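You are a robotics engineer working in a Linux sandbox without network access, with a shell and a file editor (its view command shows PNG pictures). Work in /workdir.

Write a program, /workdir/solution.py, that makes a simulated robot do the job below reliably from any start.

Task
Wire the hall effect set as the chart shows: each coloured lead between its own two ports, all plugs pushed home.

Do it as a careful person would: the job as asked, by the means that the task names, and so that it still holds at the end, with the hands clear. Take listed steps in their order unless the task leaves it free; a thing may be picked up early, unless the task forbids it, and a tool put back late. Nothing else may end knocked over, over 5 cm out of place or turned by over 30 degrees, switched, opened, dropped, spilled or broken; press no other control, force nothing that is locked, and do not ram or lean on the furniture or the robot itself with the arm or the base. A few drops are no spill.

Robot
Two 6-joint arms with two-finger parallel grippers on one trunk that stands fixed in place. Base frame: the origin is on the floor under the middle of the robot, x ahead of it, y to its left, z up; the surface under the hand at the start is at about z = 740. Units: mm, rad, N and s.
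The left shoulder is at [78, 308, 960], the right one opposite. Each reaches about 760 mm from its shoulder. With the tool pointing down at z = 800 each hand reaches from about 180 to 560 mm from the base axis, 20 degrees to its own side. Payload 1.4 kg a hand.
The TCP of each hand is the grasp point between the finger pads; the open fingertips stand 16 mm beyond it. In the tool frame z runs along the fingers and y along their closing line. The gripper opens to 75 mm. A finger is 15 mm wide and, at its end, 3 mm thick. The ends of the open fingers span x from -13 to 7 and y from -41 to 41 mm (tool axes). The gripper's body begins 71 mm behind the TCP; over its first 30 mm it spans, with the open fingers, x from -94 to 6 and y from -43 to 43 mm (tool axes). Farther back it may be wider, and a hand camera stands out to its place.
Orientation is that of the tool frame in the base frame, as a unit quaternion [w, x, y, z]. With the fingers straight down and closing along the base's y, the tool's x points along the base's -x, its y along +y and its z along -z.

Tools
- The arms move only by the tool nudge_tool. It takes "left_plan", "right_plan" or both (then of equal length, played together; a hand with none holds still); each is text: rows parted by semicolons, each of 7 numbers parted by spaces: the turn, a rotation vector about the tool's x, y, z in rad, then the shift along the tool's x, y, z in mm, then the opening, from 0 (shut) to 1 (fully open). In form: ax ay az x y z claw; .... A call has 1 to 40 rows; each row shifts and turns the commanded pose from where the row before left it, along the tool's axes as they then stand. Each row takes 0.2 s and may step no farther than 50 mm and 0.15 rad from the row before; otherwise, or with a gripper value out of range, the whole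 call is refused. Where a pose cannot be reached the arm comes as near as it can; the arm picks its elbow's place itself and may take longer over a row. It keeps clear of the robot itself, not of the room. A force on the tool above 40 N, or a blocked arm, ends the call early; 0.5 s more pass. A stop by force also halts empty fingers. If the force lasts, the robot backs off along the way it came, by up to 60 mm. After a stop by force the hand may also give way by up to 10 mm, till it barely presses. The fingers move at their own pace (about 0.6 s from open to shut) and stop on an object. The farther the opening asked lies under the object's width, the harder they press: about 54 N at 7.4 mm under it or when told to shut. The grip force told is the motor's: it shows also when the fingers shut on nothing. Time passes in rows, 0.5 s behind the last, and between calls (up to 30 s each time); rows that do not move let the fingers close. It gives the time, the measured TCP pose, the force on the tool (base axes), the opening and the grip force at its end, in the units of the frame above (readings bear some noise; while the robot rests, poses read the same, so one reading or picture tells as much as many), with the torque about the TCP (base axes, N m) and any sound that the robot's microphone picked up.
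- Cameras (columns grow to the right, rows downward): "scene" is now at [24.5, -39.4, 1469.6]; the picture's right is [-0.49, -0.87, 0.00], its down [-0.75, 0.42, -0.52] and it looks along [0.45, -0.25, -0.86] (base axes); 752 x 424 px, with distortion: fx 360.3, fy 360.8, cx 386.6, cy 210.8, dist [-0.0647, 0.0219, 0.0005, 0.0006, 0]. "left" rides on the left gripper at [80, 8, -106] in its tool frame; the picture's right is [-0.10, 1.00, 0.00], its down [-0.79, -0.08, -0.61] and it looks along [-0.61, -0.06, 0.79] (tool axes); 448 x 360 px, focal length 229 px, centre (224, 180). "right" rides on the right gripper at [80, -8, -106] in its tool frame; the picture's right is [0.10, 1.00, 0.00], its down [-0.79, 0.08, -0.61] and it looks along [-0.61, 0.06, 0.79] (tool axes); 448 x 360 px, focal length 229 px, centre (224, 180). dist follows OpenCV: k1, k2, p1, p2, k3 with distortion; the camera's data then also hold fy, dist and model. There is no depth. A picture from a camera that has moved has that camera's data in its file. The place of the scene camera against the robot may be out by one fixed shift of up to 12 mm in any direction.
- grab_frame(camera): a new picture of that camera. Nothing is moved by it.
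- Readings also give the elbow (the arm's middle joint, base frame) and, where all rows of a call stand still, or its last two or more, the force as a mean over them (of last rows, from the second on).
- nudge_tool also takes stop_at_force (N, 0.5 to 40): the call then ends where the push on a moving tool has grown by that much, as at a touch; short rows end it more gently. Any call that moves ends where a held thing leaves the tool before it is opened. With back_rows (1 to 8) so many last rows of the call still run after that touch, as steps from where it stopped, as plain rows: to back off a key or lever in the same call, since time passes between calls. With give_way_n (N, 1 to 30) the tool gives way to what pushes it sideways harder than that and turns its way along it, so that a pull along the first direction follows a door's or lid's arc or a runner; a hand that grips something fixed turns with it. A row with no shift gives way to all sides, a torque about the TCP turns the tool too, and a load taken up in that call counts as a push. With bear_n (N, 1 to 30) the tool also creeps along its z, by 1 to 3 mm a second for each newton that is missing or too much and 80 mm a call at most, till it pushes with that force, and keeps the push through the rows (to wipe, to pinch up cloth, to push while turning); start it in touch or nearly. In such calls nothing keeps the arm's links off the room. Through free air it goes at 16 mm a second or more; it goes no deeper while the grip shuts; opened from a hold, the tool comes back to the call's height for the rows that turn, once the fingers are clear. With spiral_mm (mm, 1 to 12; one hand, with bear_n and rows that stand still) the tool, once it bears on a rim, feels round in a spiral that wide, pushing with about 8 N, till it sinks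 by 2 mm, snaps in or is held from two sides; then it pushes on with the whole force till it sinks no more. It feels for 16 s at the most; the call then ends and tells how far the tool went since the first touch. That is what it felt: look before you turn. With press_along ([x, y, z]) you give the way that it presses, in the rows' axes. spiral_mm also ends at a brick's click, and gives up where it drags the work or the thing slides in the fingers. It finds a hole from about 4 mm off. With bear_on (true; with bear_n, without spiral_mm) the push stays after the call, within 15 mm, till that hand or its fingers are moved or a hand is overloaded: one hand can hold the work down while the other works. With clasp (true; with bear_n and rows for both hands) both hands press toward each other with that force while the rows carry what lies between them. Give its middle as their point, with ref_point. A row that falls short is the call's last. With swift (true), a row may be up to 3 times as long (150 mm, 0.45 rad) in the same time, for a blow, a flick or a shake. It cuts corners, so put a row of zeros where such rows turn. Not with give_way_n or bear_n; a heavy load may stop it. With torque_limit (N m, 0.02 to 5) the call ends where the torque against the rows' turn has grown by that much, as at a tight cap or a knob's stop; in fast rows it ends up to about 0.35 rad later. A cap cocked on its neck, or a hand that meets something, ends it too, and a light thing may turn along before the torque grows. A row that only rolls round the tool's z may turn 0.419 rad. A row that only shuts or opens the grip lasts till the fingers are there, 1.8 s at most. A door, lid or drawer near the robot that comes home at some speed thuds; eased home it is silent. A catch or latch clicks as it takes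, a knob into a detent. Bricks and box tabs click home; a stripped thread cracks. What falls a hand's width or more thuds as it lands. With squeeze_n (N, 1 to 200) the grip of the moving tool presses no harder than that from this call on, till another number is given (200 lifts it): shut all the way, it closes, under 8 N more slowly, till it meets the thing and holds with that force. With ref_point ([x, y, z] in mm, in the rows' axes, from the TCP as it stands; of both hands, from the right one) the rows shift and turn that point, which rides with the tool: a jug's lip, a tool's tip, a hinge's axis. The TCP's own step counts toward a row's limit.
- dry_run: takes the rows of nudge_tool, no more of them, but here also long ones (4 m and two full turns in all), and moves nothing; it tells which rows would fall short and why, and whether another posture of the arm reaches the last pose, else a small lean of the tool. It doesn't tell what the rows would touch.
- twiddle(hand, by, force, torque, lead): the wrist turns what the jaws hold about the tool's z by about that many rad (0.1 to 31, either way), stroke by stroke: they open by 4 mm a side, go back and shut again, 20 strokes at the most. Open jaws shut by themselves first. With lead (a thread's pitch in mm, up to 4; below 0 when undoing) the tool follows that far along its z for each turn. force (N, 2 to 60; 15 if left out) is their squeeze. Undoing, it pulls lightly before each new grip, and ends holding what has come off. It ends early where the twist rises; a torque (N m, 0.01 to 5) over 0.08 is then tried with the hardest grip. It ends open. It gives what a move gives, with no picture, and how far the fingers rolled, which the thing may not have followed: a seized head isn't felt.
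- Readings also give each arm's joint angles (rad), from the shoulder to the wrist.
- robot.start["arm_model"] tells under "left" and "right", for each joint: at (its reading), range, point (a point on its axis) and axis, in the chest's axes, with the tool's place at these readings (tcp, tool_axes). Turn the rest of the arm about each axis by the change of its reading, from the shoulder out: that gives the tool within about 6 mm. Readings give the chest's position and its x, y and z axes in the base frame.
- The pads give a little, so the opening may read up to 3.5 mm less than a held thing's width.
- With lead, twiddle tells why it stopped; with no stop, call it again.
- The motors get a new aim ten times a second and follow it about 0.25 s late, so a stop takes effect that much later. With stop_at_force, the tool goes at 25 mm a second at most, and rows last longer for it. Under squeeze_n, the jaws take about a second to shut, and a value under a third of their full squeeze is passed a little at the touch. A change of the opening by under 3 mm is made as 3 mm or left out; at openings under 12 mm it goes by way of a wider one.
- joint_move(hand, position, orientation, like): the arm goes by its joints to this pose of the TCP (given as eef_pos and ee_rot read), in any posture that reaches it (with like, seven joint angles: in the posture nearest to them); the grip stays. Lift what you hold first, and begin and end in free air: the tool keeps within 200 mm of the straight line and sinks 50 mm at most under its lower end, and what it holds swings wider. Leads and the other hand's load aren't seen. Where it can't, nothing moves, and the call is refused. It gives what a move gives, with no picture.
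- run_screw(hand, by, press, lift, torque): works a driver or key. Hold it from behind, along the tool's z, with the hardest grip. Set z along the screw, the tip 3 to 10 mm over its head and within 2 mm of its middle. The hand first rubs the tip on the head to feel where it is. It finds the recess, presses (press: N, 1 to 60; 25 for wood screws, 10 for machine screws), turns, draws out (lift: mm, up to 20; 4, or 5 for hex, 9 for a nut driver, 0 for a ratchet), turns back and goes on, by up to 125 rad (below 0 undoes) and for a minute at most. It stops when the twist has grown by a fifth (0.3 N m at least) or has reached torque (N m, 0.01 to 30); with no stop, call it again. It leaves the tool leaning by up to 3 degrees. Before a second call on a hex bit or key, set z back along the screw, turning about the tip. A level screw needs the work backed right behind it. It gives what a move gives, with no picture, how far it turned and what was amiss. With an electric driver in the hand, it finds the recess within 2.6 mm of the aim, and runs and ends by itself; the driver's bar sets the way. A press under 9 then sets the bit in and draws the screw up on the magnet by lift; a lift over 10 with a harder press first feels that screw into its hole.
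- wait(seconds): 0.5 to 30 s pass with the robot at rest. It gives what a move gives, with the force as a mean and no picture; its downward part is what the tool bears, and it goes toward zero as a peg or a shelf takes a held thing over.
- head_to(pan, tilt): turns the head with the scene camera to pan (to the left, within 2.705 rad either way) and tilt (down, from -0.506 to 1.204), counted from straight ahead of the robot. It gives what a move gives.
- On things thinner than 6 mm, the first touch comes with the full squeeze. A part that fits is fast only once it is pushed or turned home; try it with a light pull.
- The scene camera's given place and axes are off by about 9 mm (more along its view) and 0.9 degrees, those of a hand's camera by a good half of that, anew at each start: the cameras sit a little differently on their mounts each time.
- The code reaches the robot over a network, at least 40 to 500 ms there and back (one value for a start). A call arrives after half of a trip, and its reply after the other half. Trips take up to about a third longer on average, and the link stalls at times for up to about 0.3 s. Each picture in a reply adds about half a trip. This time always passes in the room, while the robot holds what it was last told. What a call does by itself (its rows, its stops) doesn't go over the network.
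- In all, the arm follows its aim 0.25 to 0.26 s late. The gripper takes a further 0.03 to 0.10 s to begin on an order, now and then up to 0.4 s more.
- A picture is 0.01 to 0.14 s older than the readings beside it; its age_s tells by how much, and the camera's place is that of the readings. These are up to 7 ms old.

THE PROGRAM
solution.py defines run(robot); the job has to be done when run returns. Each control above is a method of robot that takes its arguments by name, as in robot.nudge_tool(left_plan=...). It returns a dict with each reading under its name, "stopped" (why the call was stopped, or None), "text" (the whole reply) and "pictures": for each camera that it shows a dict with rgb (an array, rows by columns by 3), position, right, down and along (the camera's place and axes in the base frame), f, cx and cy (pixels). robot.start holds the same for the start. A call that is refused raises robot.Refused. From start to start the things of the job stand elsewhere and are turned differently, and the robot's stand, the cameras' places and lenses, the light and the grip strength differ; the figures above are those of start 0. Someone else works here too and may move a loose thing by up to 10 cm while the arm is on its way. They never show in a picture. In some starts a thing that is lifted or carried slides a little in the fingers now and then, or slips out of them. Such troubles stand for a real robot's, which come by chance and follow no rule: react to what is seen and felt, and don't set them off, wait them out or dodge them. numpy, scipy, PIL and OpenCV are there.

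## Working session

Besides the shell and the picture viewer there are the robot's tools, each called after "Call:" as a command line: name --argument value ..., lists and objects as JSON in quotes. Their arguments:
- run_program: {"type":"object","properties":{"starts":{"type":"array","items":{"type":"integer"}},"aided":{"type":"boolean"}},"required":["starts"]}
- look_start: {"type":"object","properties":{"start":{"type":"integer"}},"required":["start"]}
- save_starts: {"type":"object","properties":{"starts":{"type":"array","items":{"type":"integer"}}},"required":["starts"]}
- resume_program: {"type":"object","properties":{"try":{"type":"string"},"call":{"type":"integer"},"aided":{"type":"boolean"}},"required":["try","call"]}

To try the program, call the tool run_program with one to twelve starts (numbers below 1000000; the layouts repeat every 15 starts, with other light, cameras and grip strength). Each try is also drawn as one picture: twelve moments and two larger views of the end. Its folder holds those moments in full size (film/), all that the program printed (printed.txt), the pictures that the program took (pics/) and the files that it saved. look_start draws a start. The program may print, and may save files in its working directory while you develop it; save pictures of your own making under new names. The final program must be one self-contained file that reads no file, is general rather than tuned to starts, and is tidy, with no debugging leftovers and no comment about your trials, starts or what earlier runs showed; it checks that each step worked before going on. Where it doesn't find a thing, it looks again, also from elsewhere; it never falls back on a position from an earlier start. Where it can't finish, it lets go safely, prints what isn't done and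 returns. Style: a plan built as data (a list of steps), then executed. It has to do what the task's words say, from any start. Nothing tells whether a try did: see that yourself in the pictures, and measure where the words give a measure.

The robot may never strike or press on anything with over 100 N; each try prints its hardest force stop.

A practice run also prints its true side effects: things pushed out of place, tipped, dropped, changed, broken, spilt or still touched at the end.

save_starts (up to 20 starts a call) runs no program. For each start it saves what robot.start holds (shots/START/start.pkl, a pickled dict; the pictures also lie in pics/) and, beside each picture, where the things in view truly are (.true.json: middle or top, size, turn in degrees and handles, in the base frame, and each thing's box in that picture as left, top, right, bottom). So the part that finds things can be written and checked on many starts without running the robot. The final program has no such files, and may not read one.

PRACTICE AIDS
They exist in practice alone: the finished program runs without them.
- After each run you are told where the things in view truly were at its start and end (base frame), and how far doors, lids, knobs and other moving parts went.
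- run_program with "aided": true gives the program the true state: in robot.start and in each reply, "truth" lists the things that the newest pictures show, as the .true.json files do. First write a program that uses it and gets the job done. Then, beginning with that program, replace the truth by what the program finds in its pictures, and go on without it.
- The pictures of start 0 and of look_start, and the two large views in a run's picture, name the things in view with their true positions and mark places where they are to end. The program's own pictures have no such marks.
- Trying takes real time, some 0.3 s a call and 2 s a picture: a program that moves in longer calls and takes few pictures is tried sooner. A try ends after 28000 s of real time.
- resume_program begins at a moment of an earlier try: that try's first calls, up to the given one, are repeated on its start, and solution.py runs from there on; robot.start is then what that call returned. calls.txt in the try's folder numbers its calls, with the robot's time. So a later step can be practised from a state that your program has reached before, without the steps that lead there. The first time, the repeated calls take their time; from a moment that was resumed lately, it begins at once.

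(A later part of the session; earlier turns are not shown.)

```bash
cd /workdir && cat src/g_job.py
```

```text
# ---------------------------------------------------------------- the job

HEAD_TILT = 0.92
CARRY_HEIGHT = 75.0           # of the tool over the table
SEATING_FORCES = (14, 17, 20, 22, 24, 26)
WIGGLE, WIDE_WIGGLE = (0.028, 0.028), (0.1, 0.03)      # rad, up and down and to the sides
GIVE = 0.33                   # mm by which the readings run ahead of the pin for each newton
SAG = 0.0009                  # rad by which the pin dips for each newton
SAFE_RISK = 4.5
TRIES_FOR_LEAD, TRIES_FOR_PORT, PASSES = 14, 7, 3


class Job:
    """The steps of the wiring, and what is known between them."""

    def __init__(self, robot):
        self.robot = robot
        self.arms = [Arm(robot, side) for side in ("left", "right")]
        self.arms[0].other, self.arms[1].other = self.arms[::-1]
        self.bench = self.chart = self.head = self.seen = None
        self.grip = self.held = None      # the grip at work, and the pose in the tool frame of what it holds
        self.pan, self.order = 0.0, list(COLOURS)
        self.filled = {}                  # the colour in each port whose plug has snapped in
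        self.inspected = False
        self.freed = set()                # leads that were lifted clear of the others
        self.mishaps, self.laid = [], []  # the pieces at which a grip has failed, and the places where plugs were laid

    @property
    def arm(self):
        return self.grip.arm

    def open_ports(self, colour=None):
        return [port for port in (self.chart[colour] if colour else range(len(PORTS))) if port not in self.filled]

    def anchors(self, colour):
        """Where a lead's cord leaves those of its plugs that are home."""
        return [PORTS[port] + AHEAD * (BOOT_END - SLEEVE_END) for port in self.chart[colour] if port in self.filled]

    # looking at the bench

    def park(self):
        """Takes the empty hands up and out of the scene camera's view."""
        for arm in self.arms:
            if np.abs(arm.joints - arm.parked).max() > 0.25:
                low = self.bench is not None and arm.tool[2, 3] < 130
                up = [shifted(arm.tool, UP * (130 - arm.tool[2, 3]) - AHEAD * 20)] if low else []
                arm.move(*(up if arm.route(up) is not None else []), arm.parked, speed=235, rest=0)

    def scene_views(self):
        """Pictures of the bench in its frame: first the usual one, then with the head turned elsewhere."""
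        self.park()
        for pan, tilt in ((0, 0), (0.3, 0.05), (-0.3, 0.05), (0, -0.15), (0, 0.2)):
            wanted = [self.pan + pan, HEAD_TILT + tilt]
            if self.head != wanted:
                self.robot.head_to(pan=wanted[0], tilt=wanted[1])
                self.head = wanted
            view = View(self.robot.grab_frame(camera="scene")["pictures"]["scene"])
            bench, fit = find_bench(view, self.bench)
            if fit > (0.8 if self.bench is None else 0.6):
                yield view.moved(inverse(bench) @ view.frame), bench

    def find_set(self):
        for view, bench in self.scene_views():
            self.chart = read_chart(view)
            if self.chart:
                self.bench, self.pan = bench, math.atan2(bench[1, 3], bench[0, 3])
                for arm in self.arms:
                    arm.calibration.bench = bench
                return
        raise Trouble("the three boxes and their chart are not seen clearly")

    def calibrate(self, arm):
        """Looks at the sockets from poses like those of the work, until the arm knows where it is."""
        self.park()
        arm.calibration.errors[BENCH] = arm.other.calibration.errors[BENCH]
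        out, good, way_in = arm.outward, 0, UP * 60
        for number in range(12):
            back, inner = max(-170, 365 - arm.bench[0, 3]), out * 20 - arm.bench[1, 3]
            x, y, z, yaw, tilt, roll, opening = [
                (back, out * 156, 110, 0, 0.8, 0, 75), (back + 30, inner + out * 40, 80, -out * 0.3, 0.7, 0, 75),
                (back, inner, 65, out * 0.5, 0.45, 0, 24), (-80, inner + out * 20, 65, 0, 0.5, out * 0.4, 12),
                (-80, out * 270, 65, 0, 0.55, 0, 24), (back, out * 300, 65, -out * 0.6, 0.45, 0, 24)][number % 6]
            tool = pose([x, y, z], turn([-roll, 0, 0]) @ hand_rotation(yaw, tilt))
            if number >= 6 and good >= 4:
                return
            if (good or z > 70) and arm.can_move(shifted(tool, way_in), tool):
                arm.opening = opening
                arm.move(shifted(tool, way_in), tool)
                arm.look(self.open_ports())
                good, way_in = good + (len(arm.sockets) >= 3), UP * 0
        if good < 3:
            raise Trouble(f"the {arm.side} hand's camera does not find the sockets")

    def failures(self, piece):
        return sum(other.colour == piece.colour and np.linalg.norm(other.position - piece.position) < 20 for other in self.mishaps)

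    def survey(self, colour):
        """Surveys the table, also from elsewhere while no plug of a colour is seen; gives the pieces by which its lead can be taken."""
        plugs, surveys = [], []
        for view, _ in self.scene_views():
            surveys.append(Survey(view))
            plugs = sorted(surveys[-1].plugs(colour), key=lambda plug: 0.12 * self.failures(plug) - plug.score)
            if plugs:
                break
        if not surveys:
            raise Trouble("the three boxes are not seen")
        self.seen, plugs = surveys[-1 if plugs else 0], plugs[:len(self.open_ports(colour))]
        return plugs + self.seen.cords(colour, plugs, self.anchors(colour))

    # choosing

    def grips(self, pieces):
        """All ways to take one of the pieces, the best first."""
        found = []
        for piece, arm, backward in itertools.product(pieces, self.arms, (False, True)):
            for tilt in CORD_TILTS if piece.lead else PLUG_TILTS:
                grip = Grip(arm, piece, tilt, backward)
                if grip.is_possible(self.filled):
                    grip.risk = copy.copy(grip).avoid(self.seen.view, self.seen.shares, 3.0) + 5 * self.failures(piece)
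                    grip.cost += grip.risk + 8 * max(0.7 - piece.score, 0)
                    found.append(grip)
        return sorted(found, key=lambda grip: grip.cost)

    def deliveries(self, grips, ports):
        """Pairs of a grip and a port that its arm can take the plug to, the best first."""
        found = []
        for grip, port in itertools.product(grips, ports):
            reach = None if grip.backward or grip.piece.lead else roll_for(grip.arm, grip.held(), port)
            if reach:
                found.append((grip.cost + reach[1] + np.linalg.norm(PORTS[port] - grip.piece.position) / 150, grip, port))
        return [(grip, port) for _, grip, port in sorted(found, key=lambda option: option[0])]

    def places(self, colour, port, allowed):
        """Free places, the best first, from which an arm could take a plug to a port."""
        distance = np.mean([arm.bench[0, 3] for arm in self.arms])
        options = grid(np.arange(max(365 - distance, MAT_FRONT + 70), -104, 15.0), np.arange(-360, 361, 15.0), [0, -0.45, 0.45, -1, 1])
        points = np.c_[options[:, :2], [SLEEVE_RADIUS] * len(options)]
        ahead = yaw_rotations(options[:, 2])[:, :, 0]
        costs = (sum(self.seen.crowding(colour, points + ahead * along) * weight for along, weight in ((-22, 10), (-6, 22), (12, 10)))
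                 + np.linalg.norm(points - PORTS[port], axis=1) / 200 + np.abs(options[:, 2])
                 + np.maximum(395 - distance - options[:, 0], 0) / 40 + np.maximum(options[:, 0] + 135, 0) / 30
                 + sum(0.6 * (np.linalg.norm(points - place.position, axis=1) < 35) for place in self.laid if place.colour == colour))
        takers = [(arm, tilt) for arm in self.arms for tilt in (0.5, 0.6)
                  if roll_for(arm, Grip(arm, Plug(colour, points[0], 0), tilt).held(), port)]
        for k in np.argsort(costs)[:len(costs) // 2]:
            place = Plug(colour, points[k], options[k, 2])
            if allowed(place) and any(Grip(arm, Plug(colour, points[k] - LEFT * arm.outward * 30 + AHEAD * 10, place.yaw), tilt)
                                      .is_possible(self.filled) for arm, tilt in takers):
                yield place

    def settings_down(self, grip, port):
        """The grip as it would stand with its plug laid at one free place or another, the best first.

        A cord that is held too near its plugged end for any of them is taken toward them as far as it goes.
        """
        piece, anchors = grip.piece, self.anchors(grip.piece.colour)

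        def at(place):
            laid = piece.laid(place)
            return grip.moved_to(laid.at(tethered(laid.position, laid, anchors)))

        def allowed(place, short):
            down = at(place)
            return (np.linalg.norm((down.piece.plug().position - place.position)[:2]) < short
                    and np.linalg.norm(down.piece.position - piece.position) > 25 and down.is_possible(self.filled))
        for short in (15, 300) if piece.lead else (1,):
            yield from map(at, self.places(piece.colour, port, lambda place: allowed(place, short)))

    def plan_lift(self, grip, ports):
        """Actions that lift a lead clear by one plug, lay the other where it can be taken, and deliver or set down the first."""
        colour, arm = grip.piece.colour, grip.arm
        port = next((port for _, port in self.deliveries([grip], ports)), None)
        if port is None:
            port, other = sorted(ports, key=lambda p: -arm.outward * PORTS[p, 1])
            ends = [(down.piece.position, (self.set_down, down)) for down in itertools.islice(self.settings_down(grip, port), 0, 30, 6)]
        else:
            other = next(p for p in ports if p != port)
            ends = [(PORTS[port], (self.insert, port))]
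        for end, last in ends:
            def allowed(place):
                offset = apply(inverse(place.frame), end)
                return (abs(offset[1]) > 70 and np.linalg.norm(offset) < 280 and abs(place.yaw) < 0.5
                        and all(arm.solve(tool) is not None for tool in laying_path(grip, place, end)))
            for tail in itertools.islice(self.places(colour, other, allowed), 0, 40, 4):
                path = laying_path(grip, tail, end)
                if arm.can_move(*path):
                    return [(self.pick, grip), (self.lift_out, path), last]
        return None

    def plan_shift(self, grip, ports):
        """Actions that bring a plug, held by itself or by its cord, to where it can be taken to its port."""
        port = min(ports, key=lambda port: np.linalg.norm(PORTS[port] - grip.piece.position))
        for down in itertools.islice(self.settings_down(grip, port), 0, 16, 4):
            if grip.arm.can_move(down.tool(120), down.tool()):
                return [(self.pick, grip), (self.draw_out if grip.piece.lead else self.set_down, down)]
        return None

    def next_actions(self, colour):
        """What to do next for a lead, as a list of actions with their arguments."""
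        ports = self.open_ports(colour)
        grips = self.grips(self.survey(colour))
        direct = self.deliveries(grips, ports)
        choices = [(grip, port) for grip, port in direct if grip.risk < SAFE_RISK]
        if len(ports) == 2:
            both = [(a, p) for a, p in choices if any(b.piece is not a.piece and q != p for b, q in choices)]
            far = any(np.linalg.norm(PORTS[port] - grip.piece.position) > 260 for grip, port in both[:1])
            tangled = far or self.seen.touches(colour, set(self.filled.values()))
            choices = (both or choices) if colour in self.freed else ([] if tangled else both)
        for grip, port in choices[:6]:
            if grip.arm.can_move(grip.tool(120), grip.tool()):
                return [(self.pick, grip), (self.insert, port)]
        served = dict(reversed(direct))
        for grip in sorted(grips, key=lambda grip: grip.cost - 1.5 * (grip in served))[:16]:
            if grip.arm.can_move(grip.tool(120), grip.tool()):
                if len(ports) == 1 and grip in served:
                    return [(self.pick, grip), (self.insert, served[grip])]
                actions = len(ports) == 2 and not grip.piece.lead and self.plan_lift(grip, ports) or self.plan_shift(grip, ports)
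                if actions:
                    return actions
        raise Trouble(f"no hand can take the {colour} lead" if grips else f"no part of the {colour} lead is seen within reach")

    # handling a lead

    def pick(self, grip):
        """Takes a lying plug or cord: looks at it from above, sets the fingertips on the table beside it, and closes."""
        self.grip, self.held, self.inspected = grip, None, False
        arm, expected, daring = grip.arm, grip.piece, SAFE_RISK + 4 * self.failures(grip.piece)
        self.mishaps.append(expected)
        arm.opening = 25.0
        arm.move(grip.tool(120), grip.tool(50))
        view, hidden = arm.look(self.open_ports())
        shares = table_shares(view, 61, hidden)
        seen = expected.seen_in(view, shares[expected.colour])
        if seen is None:
            raise Trouble(f"the {expected} is not there")
        grip.piece = seen
        grip.risk = grip.avoid(view, shares, 2.0)
        if grip.risk > daring:
            raise Trouble(f"the {grip.piece} lies too close to another cord")
        if not grip.is_possible(self.filled):
            raise Trouble(f"the {grip.piece} cannot be taken as it lies")
        arm.opening = grip.opening
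        arm.move(shifted(grip.tool(32), -heading(grip.piece.yaw + math.pi * grip.backward) * 3), grip.tool(15), speed=120)
        self.touch_table(grip)
        touch, self.held = (arm.q, arm.taken_up), grip.held(arm.tool)
        arm.grip(0)
        width = arm.width
        if not expected.widths[0] < width < expected.widths[1]:
            arm.grip(grip.opening)
            raise Trouble(f"the fingers closed to {width} mm on the {grip.piece}")
        arm.learn_table(*touch)
        arm.move(shifted(arm.tool, UP * 22), speed=100, rest=0)
        self.mishaps.pop()

    def touch_table(self, grip):
        self.arm.move(grip.tool(2), speed=50, rest=0)
        with contextlib.suppress(Trouble):
            self.arm.press([grip.tool()], -UP, 2.5, FINGER_TIP * [1, 0, 1])

    def is_holding(self):
        return self.held is not None and self.arm.opening == 0 and self.arm.width > self.grip.piece.widths[0] / 2

    def bring(self, *waypoints, speed, rest=1):
        """Moves what the hand holds, and checks that it is still there and that no cord holds the hand back."""
        self.arm.move(*waypoints, speed=speed, rest=rest)
        if not self.is_holding():
            raise Trouble(f"the {self.grip.piece.name} has left the fingers")
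        short = np.linalg.norm(difference(self.arm.tool, waypoints[-1])[:3])
        if short > 14:
            raise Trouble(f"the hand is held back by {short:.0f} mm")

    def rising(self):
        """The waypoint, if one is needed, that takes the hand up over the other leads."""
        up = shifted(self.arm.tool, UP * (CARRY_HEIGHT - self.arm.tool[2, 3]))
        return [up] if self.arm.tool[2, 3] < CARRY_HEIGHT and self.arm.solve(up) is not None else []

    def lift_out(self, path):
        """Lifts the held lead until it hangs free, then lays it down along a path."""
        self.bring(*raising_path(self.arm, self.arm.tool), path[0], speed=170, rest=4)
        self.arm.move(*path[1:], speed=150, rest=0)
        self.freed.add(self.grip.piece.colour)

    def draw_out(self, grip):
        """Lifts the held cord until its plug hangs free, and lets it down so that the plug comes to lie ahead of the hand."""
        arm, cord = self.arm, grip.piece
        hanging = [shifted(arm.tool, UP * (cord.lead + 15)), shifted(grip.tool(cord.lead + 35), heading(cord.yaw) * (cord.trail + 10))]
        hanging = [pose(tethered(tool[:3, 3], cord, self.anchors(cord.colour)), tool[:3, :3]) for tool in hanging]
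        hanging = [tool for tool in hanging if arm.solve(tool) is not None and hand_is_clear(tool, 0, self.filled)]
        self.bring(*(hanging or [grip.tool(CARRY_HEIGHT)]), speed=150, rest=3)
        self.bring(grip.tool(10), speed=110)
        self.release(grip)

    def set_down(self, grip):
        """Lays what the hand holds on the table."""
        self.bring(*self.rising(), grip.tool(CARRY_HEIGHT - 15), grip.tool(14), speed=170)
        self.touch_table(grip)
        self.release(grip)

    def release(self, grip):
        self.arm.grip(grip.opening)
        self.arm.move(grip.tool(35), speed=120, rest=0)
        self.laid.append(grip.piece.plug())

    def insert(self, port):
        """Brings the held plug's pin to a port, feels for the hole and pushes the plug home; lays it down anew if that fails."""
        arm, taken, misses, bias = self.arm, self.held, [], np.zeros(2)
        reach = roll_for(arm, taken, port)
        if reach:
            before = aimed(taken, port, reach[0], -27)
            self.bring(*self.rising(), shifted(before, [-28, 0, 22]), before, speed=190)
        for _ in range(TRIES_FOR_PORT):
            reach = reach and self.look_at_plug(taken) and roll_for(arm, self.held, port)
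            if not reach:
                break
            roll, as_taken = reach[0], (arm.tool[:3, :3] @ (apply(self.held, PIN) - apply(taken, PIN)))[1:]
            shift = likeliest_shift([(0.0, 1.0), (as_taken, 0.4 / (1 + np.sum(as_taken ** 2) / 16))], misses)
            self.bring(aimed(self.held, port, roll, -8, shift + bias), speed=70)
            arm.move(aimed(self.held, port, roll, 3, shift + bias), speed=45, rest=0)
            touched = (apply(arm.tool @ self.held, PIN) - PORTS[port])[1:]
            if not self.sinks_in(port, roll):
                misses.append(touched)
            elif self.push_home(port, roll):
                return self.let_go(roll)
            bias += 0.7 * np.clip(shift - touched, -5, 5) * (np.abs(shift - touched) > 1.2)
            arm.relax()
            self.bring(shifted(arm.tool, -AHEAD * 18), aimed(self.held, port, roll, -27), speed=90)
        self.set_down(next(self.settings_down(self.grip, port), self.grip))
        raise Trouble(f"the plug did not go into port {PORT_NAMES[port]} as it was held")

    def look_at_plug(self, taken):
        """Looks at the sockets and at how the plug now sits in the fingers; false if they no longer hold its sleeve."""
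        view, hidden = self.arm.look(self.open_ports(), empty=False)
        ground = np.median(view.rgb[table_mask(view, hidden)], axis=0)
        seen, fit = fit_held_plug(view.moved(self.arm.mount), ground, self.grip.piece.colour, taken)
        self.held = seen if fit > 0.26 else taken
        return self.arm.width > Plug.widths[0]

    def shove(self, port, roll, force, wiggle=None):
        """Pushes the held plug toward a port, perhaps wiggling it; gives how deep its pin then is."""
        arm, pin = self.arm, apply(self.held, PIN)
        leans = [(0, 0), *(wiggle * heading(angle)[:2] for angle in np.arange(9) * math.pi / 4), (0, 0)] if wiggle else [(0, 0)]
        depth, *shift = apply(arm.tool, pin) - PORTS[port]
        try:
            arm.press([aimed(self.held, port, roll, depth + 3, shift, (pitch - SAG * force, yaw)) for pitch, yaw in leans], AHEAD, force, pin)
        except Trouble:
            force = 3
        return apply(arm.tool, pin)[0] - GIVE * force

    def sinks_in(self, port, roll):
        """Whether the pin gives way to a push, as it does in the hole and not on the box's front."""
        self.arm.sounds.clear()
        first = self.shove(port, roll, 3)
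        depth = self.shove(port, roll, 11)
        if 0.4 < depth - first < 2.5 and depth < 8:
            depth = self.shove(port, roll, 13, WIDE_WIGGLE)
        return depth - first > 2.5 or depth > 8 or self.arm.has_heard("snap")

    def push_home(self, port, roll):
        """Pushes harder and harder until the plug snaps in, and then once more; gives whether it did."""
        for force in SEATING_FORCES:
            self.shove(port, roll, force, WIGGLE)
            if self.arm.has_heard("snap"):
                self.filled[port] = self.grip.piece.colour
                self.shove(port, roll, min(force + 3, 20))
                return True
        return False

    def let_go(self, roll):
        self.held = None
        self.arm.relax()
        self.arm.grip(23.0)
        self.arm.move(shifted(self.arm.tool, turn([roll, 0, 0]) @ [-14, 0, 32]), speed=100, rest=0)

    def recover(self):
        """Puts what a hand still holds back where it lay, where no cord was taut, and opens the fingers."""
        if self.is_holding():
            self.mishaps.append(self.grip.piece)
            with contextlib.suppress(Trouble):
                self.set_down(self.grip)
        if self.grip and self.arm.opening == 0:
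            self.arm.grip(22.0)

    # the steps of the plan

    def choose_order(self):
        """Orders the leads: those whose plugs lie nearest to the boxes, and would be covered by the others, come first."""
        for view, _ in itertools.islice(self.scene_views(), 1):
            survey = Survey(view)
            self.order.sort(key=lambda colour: -min([plug.position[0] for plug in survey.plugs(colour)[:2]], default=-500))

    def wire(self, rank):
        """Works on a lead until both its plugs are home."""
        colour = self.order[rank]
        for _ in range(TRIES_FOR_LEAD):
            if not self.open_ports(colour):
                return
            try:
                for action, argument in self.next_actions(colour):
                    action(argument)
            except Trouble as trouble:
                print(f"{colour} lead: {trouble}")
                self.recover()

    def inspect(self):
        """Looks along the row of ports with the hands' cameras; a port whose socket shows has lost its plug."""
        for arm in [] if self.inspected else self.arms:
            self.park()
            for y in (225, 70):
                tool = pose([max(-150, 365 - arm.bench[0, 3]), arm.outward * y, 120], hand_rotation(0, 0.75))
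                if arm.can_move(tool):
                    arm.opening = FULL_OPENING
                    arm.move(tool)
                    arm.look(list(range(len(PORTS))))
                    for port in set(arm.sockets) & set(self.filled):
                        print(f"{self.filled.pop(port)} lead: its plug has come out of port {PORT_NAMES[port]}")
        self.inspected = True

    def report(self):
        if self.chart is None:
            print("Not done: no lead is wired.")
        for colour in COLOURS if self.chart else []:
            for port in self.open_ports(colour):
                print(f"Not done: the {colour} lead is not plugged into port {PORT_NAMES[port]}.")
```

```bash
cd /workdir && cat src/a_geometry.py src/e_arm.py
```

```text
import contextlib
import copy
import itertools
import math

import cv2
import numpy as np
from scipy import ndimage
from scipy.optimize import least_squares

# ---------------------------------------------------------------- geometry


def turn(vector):
    """Rotation matrix of a rotation vector."""
    return cv2.Rodrigues(np.asarray(vector, float))[0]


def turn_vector(matrix):
    """Rotation vector of a rotation matrix (turns below half a circle)."""
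    skew = np.array([matrix[2, 1] - matrix[1, 2], matrix[0, 2] - matrix[2, 0], matrix[1, 0] - matrix[0, 1]]) / 2
    size = np.linalg.norm(skew)
    return skew * (math.atan2(size, (np.trace(matrix) - 1) / 2) / size if size > 1e-12 else 1.0)


def pose(position, rotation=None):
    result = np.eye(4)
    result[:3, 3] = position
    if rotation is not None:
        result[:3, :3] = rotation
    return result


def inverse(frame):
    return pose(-frame[:3, :3].T @ frame[:3, 3], frame[:3, :3].T)


def apply(frame, points):
    return np.asarray(points, float) @ frame[:3, :3].T + frame[:3, 3]


def shifted(frame, shift):
    return pose(frame[:3, 3] + shift, frame[:3, :3])


def small_pose(six):
    return pose(six[:3], turn(six[3:]))


def difference(to, start):
    """Shift and turn, in base axes, that lead from one pose to another."""
    return np.r_[to[:3, 3] - start[:3, 3], turn_vector(to[:3, :3] @ start[:3, :3].T)]


def between(start, to, share):
    step = difference(to, start) * share
    return pose(start[:3, 3] + step[:3], turn(step[3:]) @ start[:3, :3])


def unit(vector):
    return np.asarray(vector, float) / np.linalg.norm(vector)


def heading(yaw):
    return np.array([math.cos(yaw), math.sin(yaw), 0.0])


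def wrap(angle):
    return (angle + math.pi) % (2 * math.pi) - math.pi


def hand_rotation(yaw, tilt):
    """Fingers down, leaning by tilt toward the heading yaw, and closing across it."""
    return turn([0, 0, yaw]) @ turn([0, -tilt, 0]) @ np.diag([-1.0, 1.0, -1.0])


def yaw_rotations(yaws):
    cos, sin, zero = np.cos(yaws), np.sin(yaws), np.zeros_like(yaws)
    return np.stack([cos, -sin, zero, sin, cos, zero, zero, zero, zero + 1], axis=-1).reshape(-1, 3, 3)


def grid(*axes):
    return np.stack(np.meshgrid(*axes, indexing="ij"), axis=-1).reshape(-1, len(axes))


def from_quaternion(quaternion):
    w, *vector = unit(quaternion)
    size = np.linalg.norm(vector)
    return turn(np.array(vector) / max(size, 1e-12) * 2 * math.atan2(size, w))


def to_quaternion(matrix):
    vector = cv2.Rodrigues(matrix)[0].ravel()
    angle = np.linalg.norm(vector)
    return [math.cos(angle / 2), *(float(v) for v in vector / max(angle, 1e-12) * math.sin(angle / 2))]


# ---------------------------------------------------------------- the arms

JOINTS = [0, 1, 3, 4, 5, 6]                                            # places of the real joints in the readings
STIFFNESS = np.array([80e3, 80e3, 80e3, 10e3, 10e3, 10e3])             # N mm / rad
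FRICTION_LAG = np.array([0.007, 0.026, 0.019, 0.026, 0.018, 0.016])    # rad, first guess of what a joint trails by
JOINT_TOLERANCE = np.array([0.0008, 0.001, 0.001, 0.002, 0.002, 0.006])
JOINT_MARGIN = np.array([0.1, 0.1, 0.1, 0.14, 0.14, 0.16])
STRAIGHT_ELBOW = 0.62                                                  # rad, the elbow is kept more bent than this
FULL_OPENING = 75.0
OFFSET, GAIN, PLAY, LOCAL, MOUNT, BENCH = (slice(k, k + 6) for k in range(0, 36, 6))
ERROR_SPREAD = np.r_[[0.025, 0.04, 0.04, 0.06, 0.06, 0.06], [0.025] * 6, [0.0015] * 6,
                     [0.002, 0.0015, 0.0015, 0.003, 0.003, 0.003], [4, 4, 4, 0.007, 0.007, 0.007], [22, 18, 3, 0.001, 0.001, 0.018]]


class Trouble(Exception):
    """A step did not work out; the message says what was seen or felt."""


class Chain:
    """Kinematics of one arm in the base frame."""

    def __init__(self, model, chest):
        self.axes = np.array([unit(model["axis"][j]) for j in JOINTS])
        self.points = np.array([model["point"][j] for j in JOINTS]) + chest
        self.zero = np.array([model["at"][j] for j in JOINTS])
        u, _, vt = np.linalg.svd(np.array(model["tool_axes"]).T)
        self.tool = pose(np.array(model["tcp"]) + chest, u @ vt)
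        self.low, self.high = np.array([model["range"][j] for j in JOINTS]).T

    def frames(self, q):
        """Tool pose, joint axes and points on them."""
        rotation, shift = np.eye(3), np.zeros(3)
        axes, points = np.empty((6, 3)), np.empty((6, 3))
        for j in range(6):
            axes[j], points[j] = rotation @ self.axes[j], rotation @ self.points[j] + shift
            rotation = rotation @ turn(self.axes[j] * (q[j] - self.zero[j]))
            shift = points[j] - rotation @ self.points[j]
        return pose(shift, rotation) @ self.tool, axes, points

    def forward(self, q):
        return self.frames(q)[0]

    def jacobian(self, q):
        tool, axes, points = self.frames(q)
        return tool, np.vstack([np.cross(axes, tool[:3, 3] - points).T, axes.T])

    def solve(self, target, q):
        """Joint angles for a pose, in the posture of q; None where they would come near a limit."""
        q = np.array(q, float)
        for _ in range(18):
            tool, jacobian = self.jacobian(q)
            step = np.linalg.lstsq(jacobian, difference(target, tool), rcond=None)[0]
            size = np.abs(step).max()
            q += step * min(1.0, 0.5 / max(size, 1e-9))
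            q[2] = max(q[2], STRAIGHT_ELBOW)
            if size < 1e-4:
                return q if np.all((q > self.low + JOINT_MARGIN) & (q < self.high - JOINT_MARGIN)) else None
        return None


class Calibration:
    """A Kalman filter over what makes an arm's readings differ from where it is on the bench.

    Each joint has an offset, a gain error, some play, and a local error that fades as the arm travels.
    """

    def __init__(self, chain, camera, middle):
        self.chain, self.camera, self.middle = chain, camera, middle
        self.bench = np.eye(4)
        self.errors = np.zeros(len(ERROR_SPREAD))
        self.errors[PLAY] = 0.002
        self.doubt = np.diag(ERROR_SPREAD ** 2)

    def joints(self, errors, q, taken_up):
        return q + errors[OFFSET] + errors[LOCAL] + errors[GAIN] * (q - self.middle) - errors[PLAY] * taken_up

    def reading(self, joints, taken_up):
        errors = self.errors
        return (joints - errors[OFFSET] - errors[LOCAL] + errors[GAIN] * self.middle + errors[PLAY] * taken_up) / (1 + errors[GAIN])

    def bench_pose(self, errors):
        return self.bench @ small_pose(errors[BENCH])

    def tool(self, errors, q, taken_up):
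        return inverse(self.bench_pose(errors)) @ self.chain.forward(self.joints(errors, q, taken_up))

    def mount(self, errors):
        return self.camera @ small_pose(errors[MOUNT])

    def travel(self, angle):
        kept = np.ones(len(self.errors))
        kept[LOCAL] = math.exp(-angle / 0.5)
        self.errors = self.errors * kept
        self.doubt = self.doubt * np.outer(kept, kept) + np.diag(ERROR_SPREAD ** 2 * (1 - kept ** 2))

    def spread(self, measure):
        """Standard deviations of a function of the errors."""
        root = np.linalg.cholesky(self.doubt)
        value = measure(self.errors)
        return np.linalg.norm([(measure(self.errors + 0.01 * column) - value) * 100 for column in root.T], axis=0)

    def learn(self, misfit, limit=5.0):
        """Takes in a measurement, given as its misfit in standard deviations, unless it is too far from all that is known."""
        root = np.linalg.cholesky(self.doubt)
        fit = least_squares(lambda z: np.r_[z, misfit(self.errors + root @ z)], np.zeros(len(root)), method="lm", max_nfev=400)
        count = len(fit.fun) - len(root)
        if 2 * fit.cost > limit ** 2 + 2 * count:
            return False
        self.errors = self.errors + root @ fit.x
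        self.doubt = root @ np.linalg.inv(fit.jac.T @ fit.jac) @ root.T
        return True


class Arm:
    """One arm, steered in the bench frame, with its errors and its friction made up for joint by joint."""

    def __init__(self, robot, side):
        self.robot, self.side, self.outward = robot, side, 1 if side == "left" else -1
        self.chain = Chain(robot.start["arm_model"][side], np.round(robot.start["chest position"]))
        self.sounds, self.sockets, self.other = [], {}, None
        self.read(robot.start)
        self.command, self.opening = self.q.copy(), FULL_OPENING
        self.lag = {1: FRICTION_LAG.copy(), -1: -FRICTION_LAG}
        self.middle = self.chain.solve(pose([430, self.outward * 170, 800], hand_rotation(0, 0.5)), [0.3, 0.4, 1.9, 0.4, 1.6, 0])
        self.parked = self.chain.solve(pose([230, self.outward * 480, 980], hand_rotation(self.outward * 0.6, 0)), self.middle)
        camera = inverse(self.chain.forward(self.q)) @ camera_pose(robot.start["pictures"][side])
        self.calibration = Calibration(self.chain, camera, self.middle)

    # where the arm is

    def read(self, reply):
        """Takes in the readings; the tool's pose is read more finely than the joints, so it refines them."""
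        self.reply = reply
        self.sounds += [line for line in reply["text"].splitlines() if line.startswith("heard")]
        q = np.array(reply[self.side + "_joint angles"])[JOINTS]
        tool, jacobian = self.chain.jacobian(q)
        read = pose(reply[self.side + "_eef_pos"], from_quaternion(reply[self.side + "_ee_rot"]))
        weights = np.array([10, 10, 10, 1000, 1000, 1000.0])
        rows = np.vstack([jacobian * weights[:, None], np.eye(6) * 1200])
        self.q = q + np.linalg.lstsq(rows, np.r_[difference(read, tool) * weights, np.zeros(6)], rcond=None)[0]
        self.width = reply[self.side + "_grip_width"]

    @property
    def taken_up(self):
        """To which side each joint's play is taken up."""
        return np.clip((self.command - self.q) / FRICTION_LAG * 2, -1, 1)

    @property
    def joints(self):
        return self.calibration.joints(self.calibration.errors, self.q, self.taken_up)

    @property
    def tool(self):
        return self.calibration.tool(self.calibration.errors, self.q, self.taken_up)

    @property
    def mount(self):
        return self.calibration.mount(self.calibration.errors)

    @property
    def bench(self):
        return self.calibration.bench_pose(self.calibration.errors)

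    def solve(self, tool, near=None):
        return self.chain.solve(self.bench @ tool, self.middle if near is None else near)

    # commands

    def rows(self, commands, longest=1.0):
        """Rows of nudge_tool that lead the commanded pose through these joint angles."""
        rows, last = [], self.chain.forward(self.command)
        for command in commands:
            start, goal = last, self.chain.forward(command)
            step = difference(goal, start) / longest
            count = max(1, math.ceil(max(np.linalg.norm(step[:3]) / 48, np.linalg.norm(step[3:]) / 0.145)))
            for k in range(1, count + 1):
                following = between(start, goal, k / count)
                local = inverse(last) @ following
                numbers = [*turn_vector(local[:3, :3]), *local[:3, 3], self.opening / FULL_OPENING]
                rows.append(" ".join(f"{n:.6f}" for n in numbers))
                last = following
        return rows

    def play(self, commands):
        """Runs the commands; where the robot cuts them short, takes up its command anew and raises Trouble."""
        commands = [np.clip(c, self.chain.low + 0.005, self.chain.high - 0.005) for c in commands]
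        rows, before = self.rows(commands), self.q
        for first in range(0, len(rows), 40):
            self.read(self.robot.nudge_tool(**{self.side + "_plan": ";".join(rows[first:first + 40])}))
            amiss = self.reply["stopped"] or next((line for line in self.reply["text"].splitlines() if "out of reach" in line), None)
            if amiss:
                self.hold_here()
                raise Trouble(f"{self.side} arm: {amiss}")
        self.command = commands[-1]
        self.calibration.travel(np.linalg.norm(self.q - before))

    def has_heard(self, word):
        return any(word in sound for sound in self.sounds)

    def hold_here(self):
        """Makes the pose where the arm is its commanded pose; the robot does the same to the other arm."""
        tool = self.chain.forward(self.q)
        self.command = self.q.copy()
        try:
            self.read(self.robot.joint_move(hand=self.side, position=[float(v) for v in tool[:3, 3]],
                                            orientation=to_quaternion(tool[:3, :3]),
                                            like=self.reply[self.side + "_joint angles"]))
        except self.robot.Refused as refusal:
            print(f"{self.side} arm: {refusal}")
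        self.other.read(self.reply)
        self.other.command = self.other.q.copy()

    def lead(self, path):
        """Commands that make the joints follow a path, each ahead of it by its lag, and the way each joint goes last."""
        commands, command, expected, ways = [], self.command.copy(), self.joints, np.zeros(6, int)
        for joints in path:
            moving = np.abs(joints - expected) > JOINT_TOLERANCE
            ways = np.where(moving, np.sign(joints - expected), ways)
            command = np.where(moving, self.command_for(joints, ways), command)
            expected = np.where(moving, joints, expected)
            commands.append(command)
        return commands, ways

    def command_for(self, joints, ways):
        return self.calibration.reading(joints, ways) + np.where(ways > 0, self.lag[1], self.lag[-1]) * np.abs(ways)

    def follow(self, path, rest=1):
        """Follows a path of joint angles; where it comes to rest, the joints' lags are learnt anew."""
        before = self.q
        commands, ways = self.lead(path)
        self.play(commands + commands[-1:] * rest)
        if rest:
            for way in (1, -1):
                seen = way * np.clip(way * (self.command - self.q), 0.3 * FRICTION_LAG, 2 * FRICTION_LAG)
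                moved = (ways == way) & (way * (self.q - before) > 0.004) & (way * (path[-1] - path[len(path) // 2]) >= 0)
                self.lag[way] = np.where(moved, 0.4 * self.lag[way] + 0.6 * seen, self.lag[way])

    def route(self, waypoints, start=None):
        """Joint angles along straight lines through waypoints (poses or joint angles); None if one is out of reach."""
        path = [self.joints if start is None else start]
        for waypoint in waypoints:
            first, last = path[-1], waypoint if waypoint.ndim == 1 else self.solve(waypoint)
            if last is None:
                return None
            ends = self.chain.forward(first), self.chain.forward(last)
            count = math.ceil(np.linalg.norm(difference(*ends)[:3]) / 70)
            for share in np.arange(1, count) / max(count, 1):
                plain = first + (last - first) * share
                straight = self.chain.solve(pose(between(*ends, share)[:3, 3], self.chain.forward(plain)[:3, :3]), plain)
                path.append(plain if straight is None or np.abs(straight - plain).max() > 0.6 else straight)
            path.append(last)

    def timed(self, path, speed):
        """A path cut into rows, eased in and out; speed is the top speed in mm a second."""
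        tools = [self.chain.forward(joints) for joints in path]
        steps = [difference(b, a) for a, b in zip(tools, tools[1:])]
        lengths = np.r_[0, np.cumsum([max(np.linalg.norm(s[:3]), 330 * np.linalg.norm(s[3:]), 1e-6) for s in steps])]
        count = math.ceil(lengths[-1] / (speed * 0.2)) + 2
        pace = np.minimum(np.minimum(np.arange(1, count + 1) / 2, np.arange(count, 0, -1) / 3), 1)
        along = np.cumsum(pace) / pace.sum() * lengths[-1]
        return np.stack([np.interp(along, lengths, angles) for angles in np.transpose(path)], axis=1)

    def move(self, *waypoints, speed=220.0, rest=1):
        path = self.route(waypoints)
        if path is None:
            raise Trouble(f"{self.side} arm cannot reach {np.round(waypoints[-1][:3, 3])}")
        self.follow(self.timed(path, speed), rest)

    def can_move(self, *waypoints):
        """Whether the waypoints are in reach, with the arm clear of the robot itself."""
        path = self.route(waypoints)
        if path is None:
            return False
        readings = [self.calibration.reading(joints, 0) for joints in path[1::-(-len(path) // 30)]] + [self.calibration.reading(path[-1], 0)]
        return "fall short" not in self.robot.dry_run(**{self.side + "_plan": ";".join(self.rows(readings, 20))})["text"]

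    def press(self, tools, way, force, point):
        """Goes through poses against a contact at a point of the tool, pushing with force N along way."""
        way, joints, ways, commands = self.bench[:3, :3] @ way, self.joints, self.taken_up, []
        for tool in tools:
            last, joints = joints, self.solve(tool, joints)
            if joints is None:
                raise Trouble(f"{self.side} arm is at the end of its reach")
            frame, jacobian = self.chain.jacobian(joints)
            motion = np.linalg.solve(jacobian, np.r_[way, 0, 0, 0]) + (joints - last if commands else 0)
            ways = np.where(np.abs(motion) > 2e-4, np.sign(motion), ways)
            load = jacobian.T @ np.r_[way, np.cross(frame[:3, :3] @ point, way)] * force / STIFFNESS
            commands.append(self.command_for(joints, ways) + load)
        self.play(commands * 2 if len(commands) == 1 else commands)

    def relax(self):
        """Eases off any push."""
        self.play([self.command + (self.q - self.command) * share for share in (0.4, 0.75, 1.0)])

    def grip(self, opening):
        """Works the fingers; a jolt as they meet something halts them, so then they are told again."""
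        self.opening = opening
        try:
            self.play([self.command] * 2)
        except Trouble:
            self.play([self.command] * 2)

    def learn_table(self, q, taken_up):
        """Refines the calibration by readings at which the fingertips stood on the table."""
        self.calibration.learn(lambda errors: apply(self.calibration.tool(errors, q, taken_up), FINGER_TIP * [1, 0, 1])[2:] / 1.2, 3.0)

    # looking

    def look(self, open_ports, empty=True):
        """A picture of the hand's camera in the bench frame; the sockets and fingertips in it refine the calibration."""
        calibration, q, taken_up = self.calibration, self.q, self.taken_up
        view = View(self.robot.grab_frame(camera=self.side)["pictures"][self.side], self.mount)

        def camera(errors):
            return calibration.tool(errors, q, taken_up) @ calibration.mount(errors)

        if empty:
            spread = calibration.spread(lambda errors: view.moved(calibration.mount(errors)).project(FINGER_TIP)).max()
            tips = find_fingertips(view, self.width, int(min(4 + 3 * spread, 22)))
            points = np.array([on_finger(FINGER_TIP, self.width, way) for way in tips])
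            if tips:
                calibration.learn(lambda errors: (view.moved(calibration.mount(errors)).project(points) - list(tips.values())).ravel() / 0.7)
        hidden = hand_mask(view.moved(self.mount), self.width)
        view = view.moved(camera(calibration.errors))
        ahead = view.frame[:3, 3] * [0, 1, 0] + UP * PORT_HEIGHT
        doubt = 0.015 + 3.5 * calibration.spread(lambda errors: unit(apply(inverse(camera(errors)), ahead))).max()
        steps = int(calibration.spread(lambda errors: camera(errors)[:1, 3])[0] / 7)
        self.sockets = max((find_sockets(view.moved(shifted(view.frame, AHEAD * 17 * step)), hidden, open_ports, doubt)
                            for step in sorted(range(-steps, steps + 1), key=abs)), key=len)
        ports, pixels = list(self.sockets), list(self.sockets.values())
        enough = len(ports) >= (1 if doubt < 0.06 else 2 if doubt < 0.12 else 4) and (doubt < 0.12 or len(set(ON_STAGE[ports])) == 2)
        if not (enough and calibration.learn(lambda errors: (view.moved(camera(errors)).project(PORTS[ports]) - pixels).ravel() / 0.6)):
            self.sockets = {}
        return view.moved(camera(calibration.errors)), hidden
```

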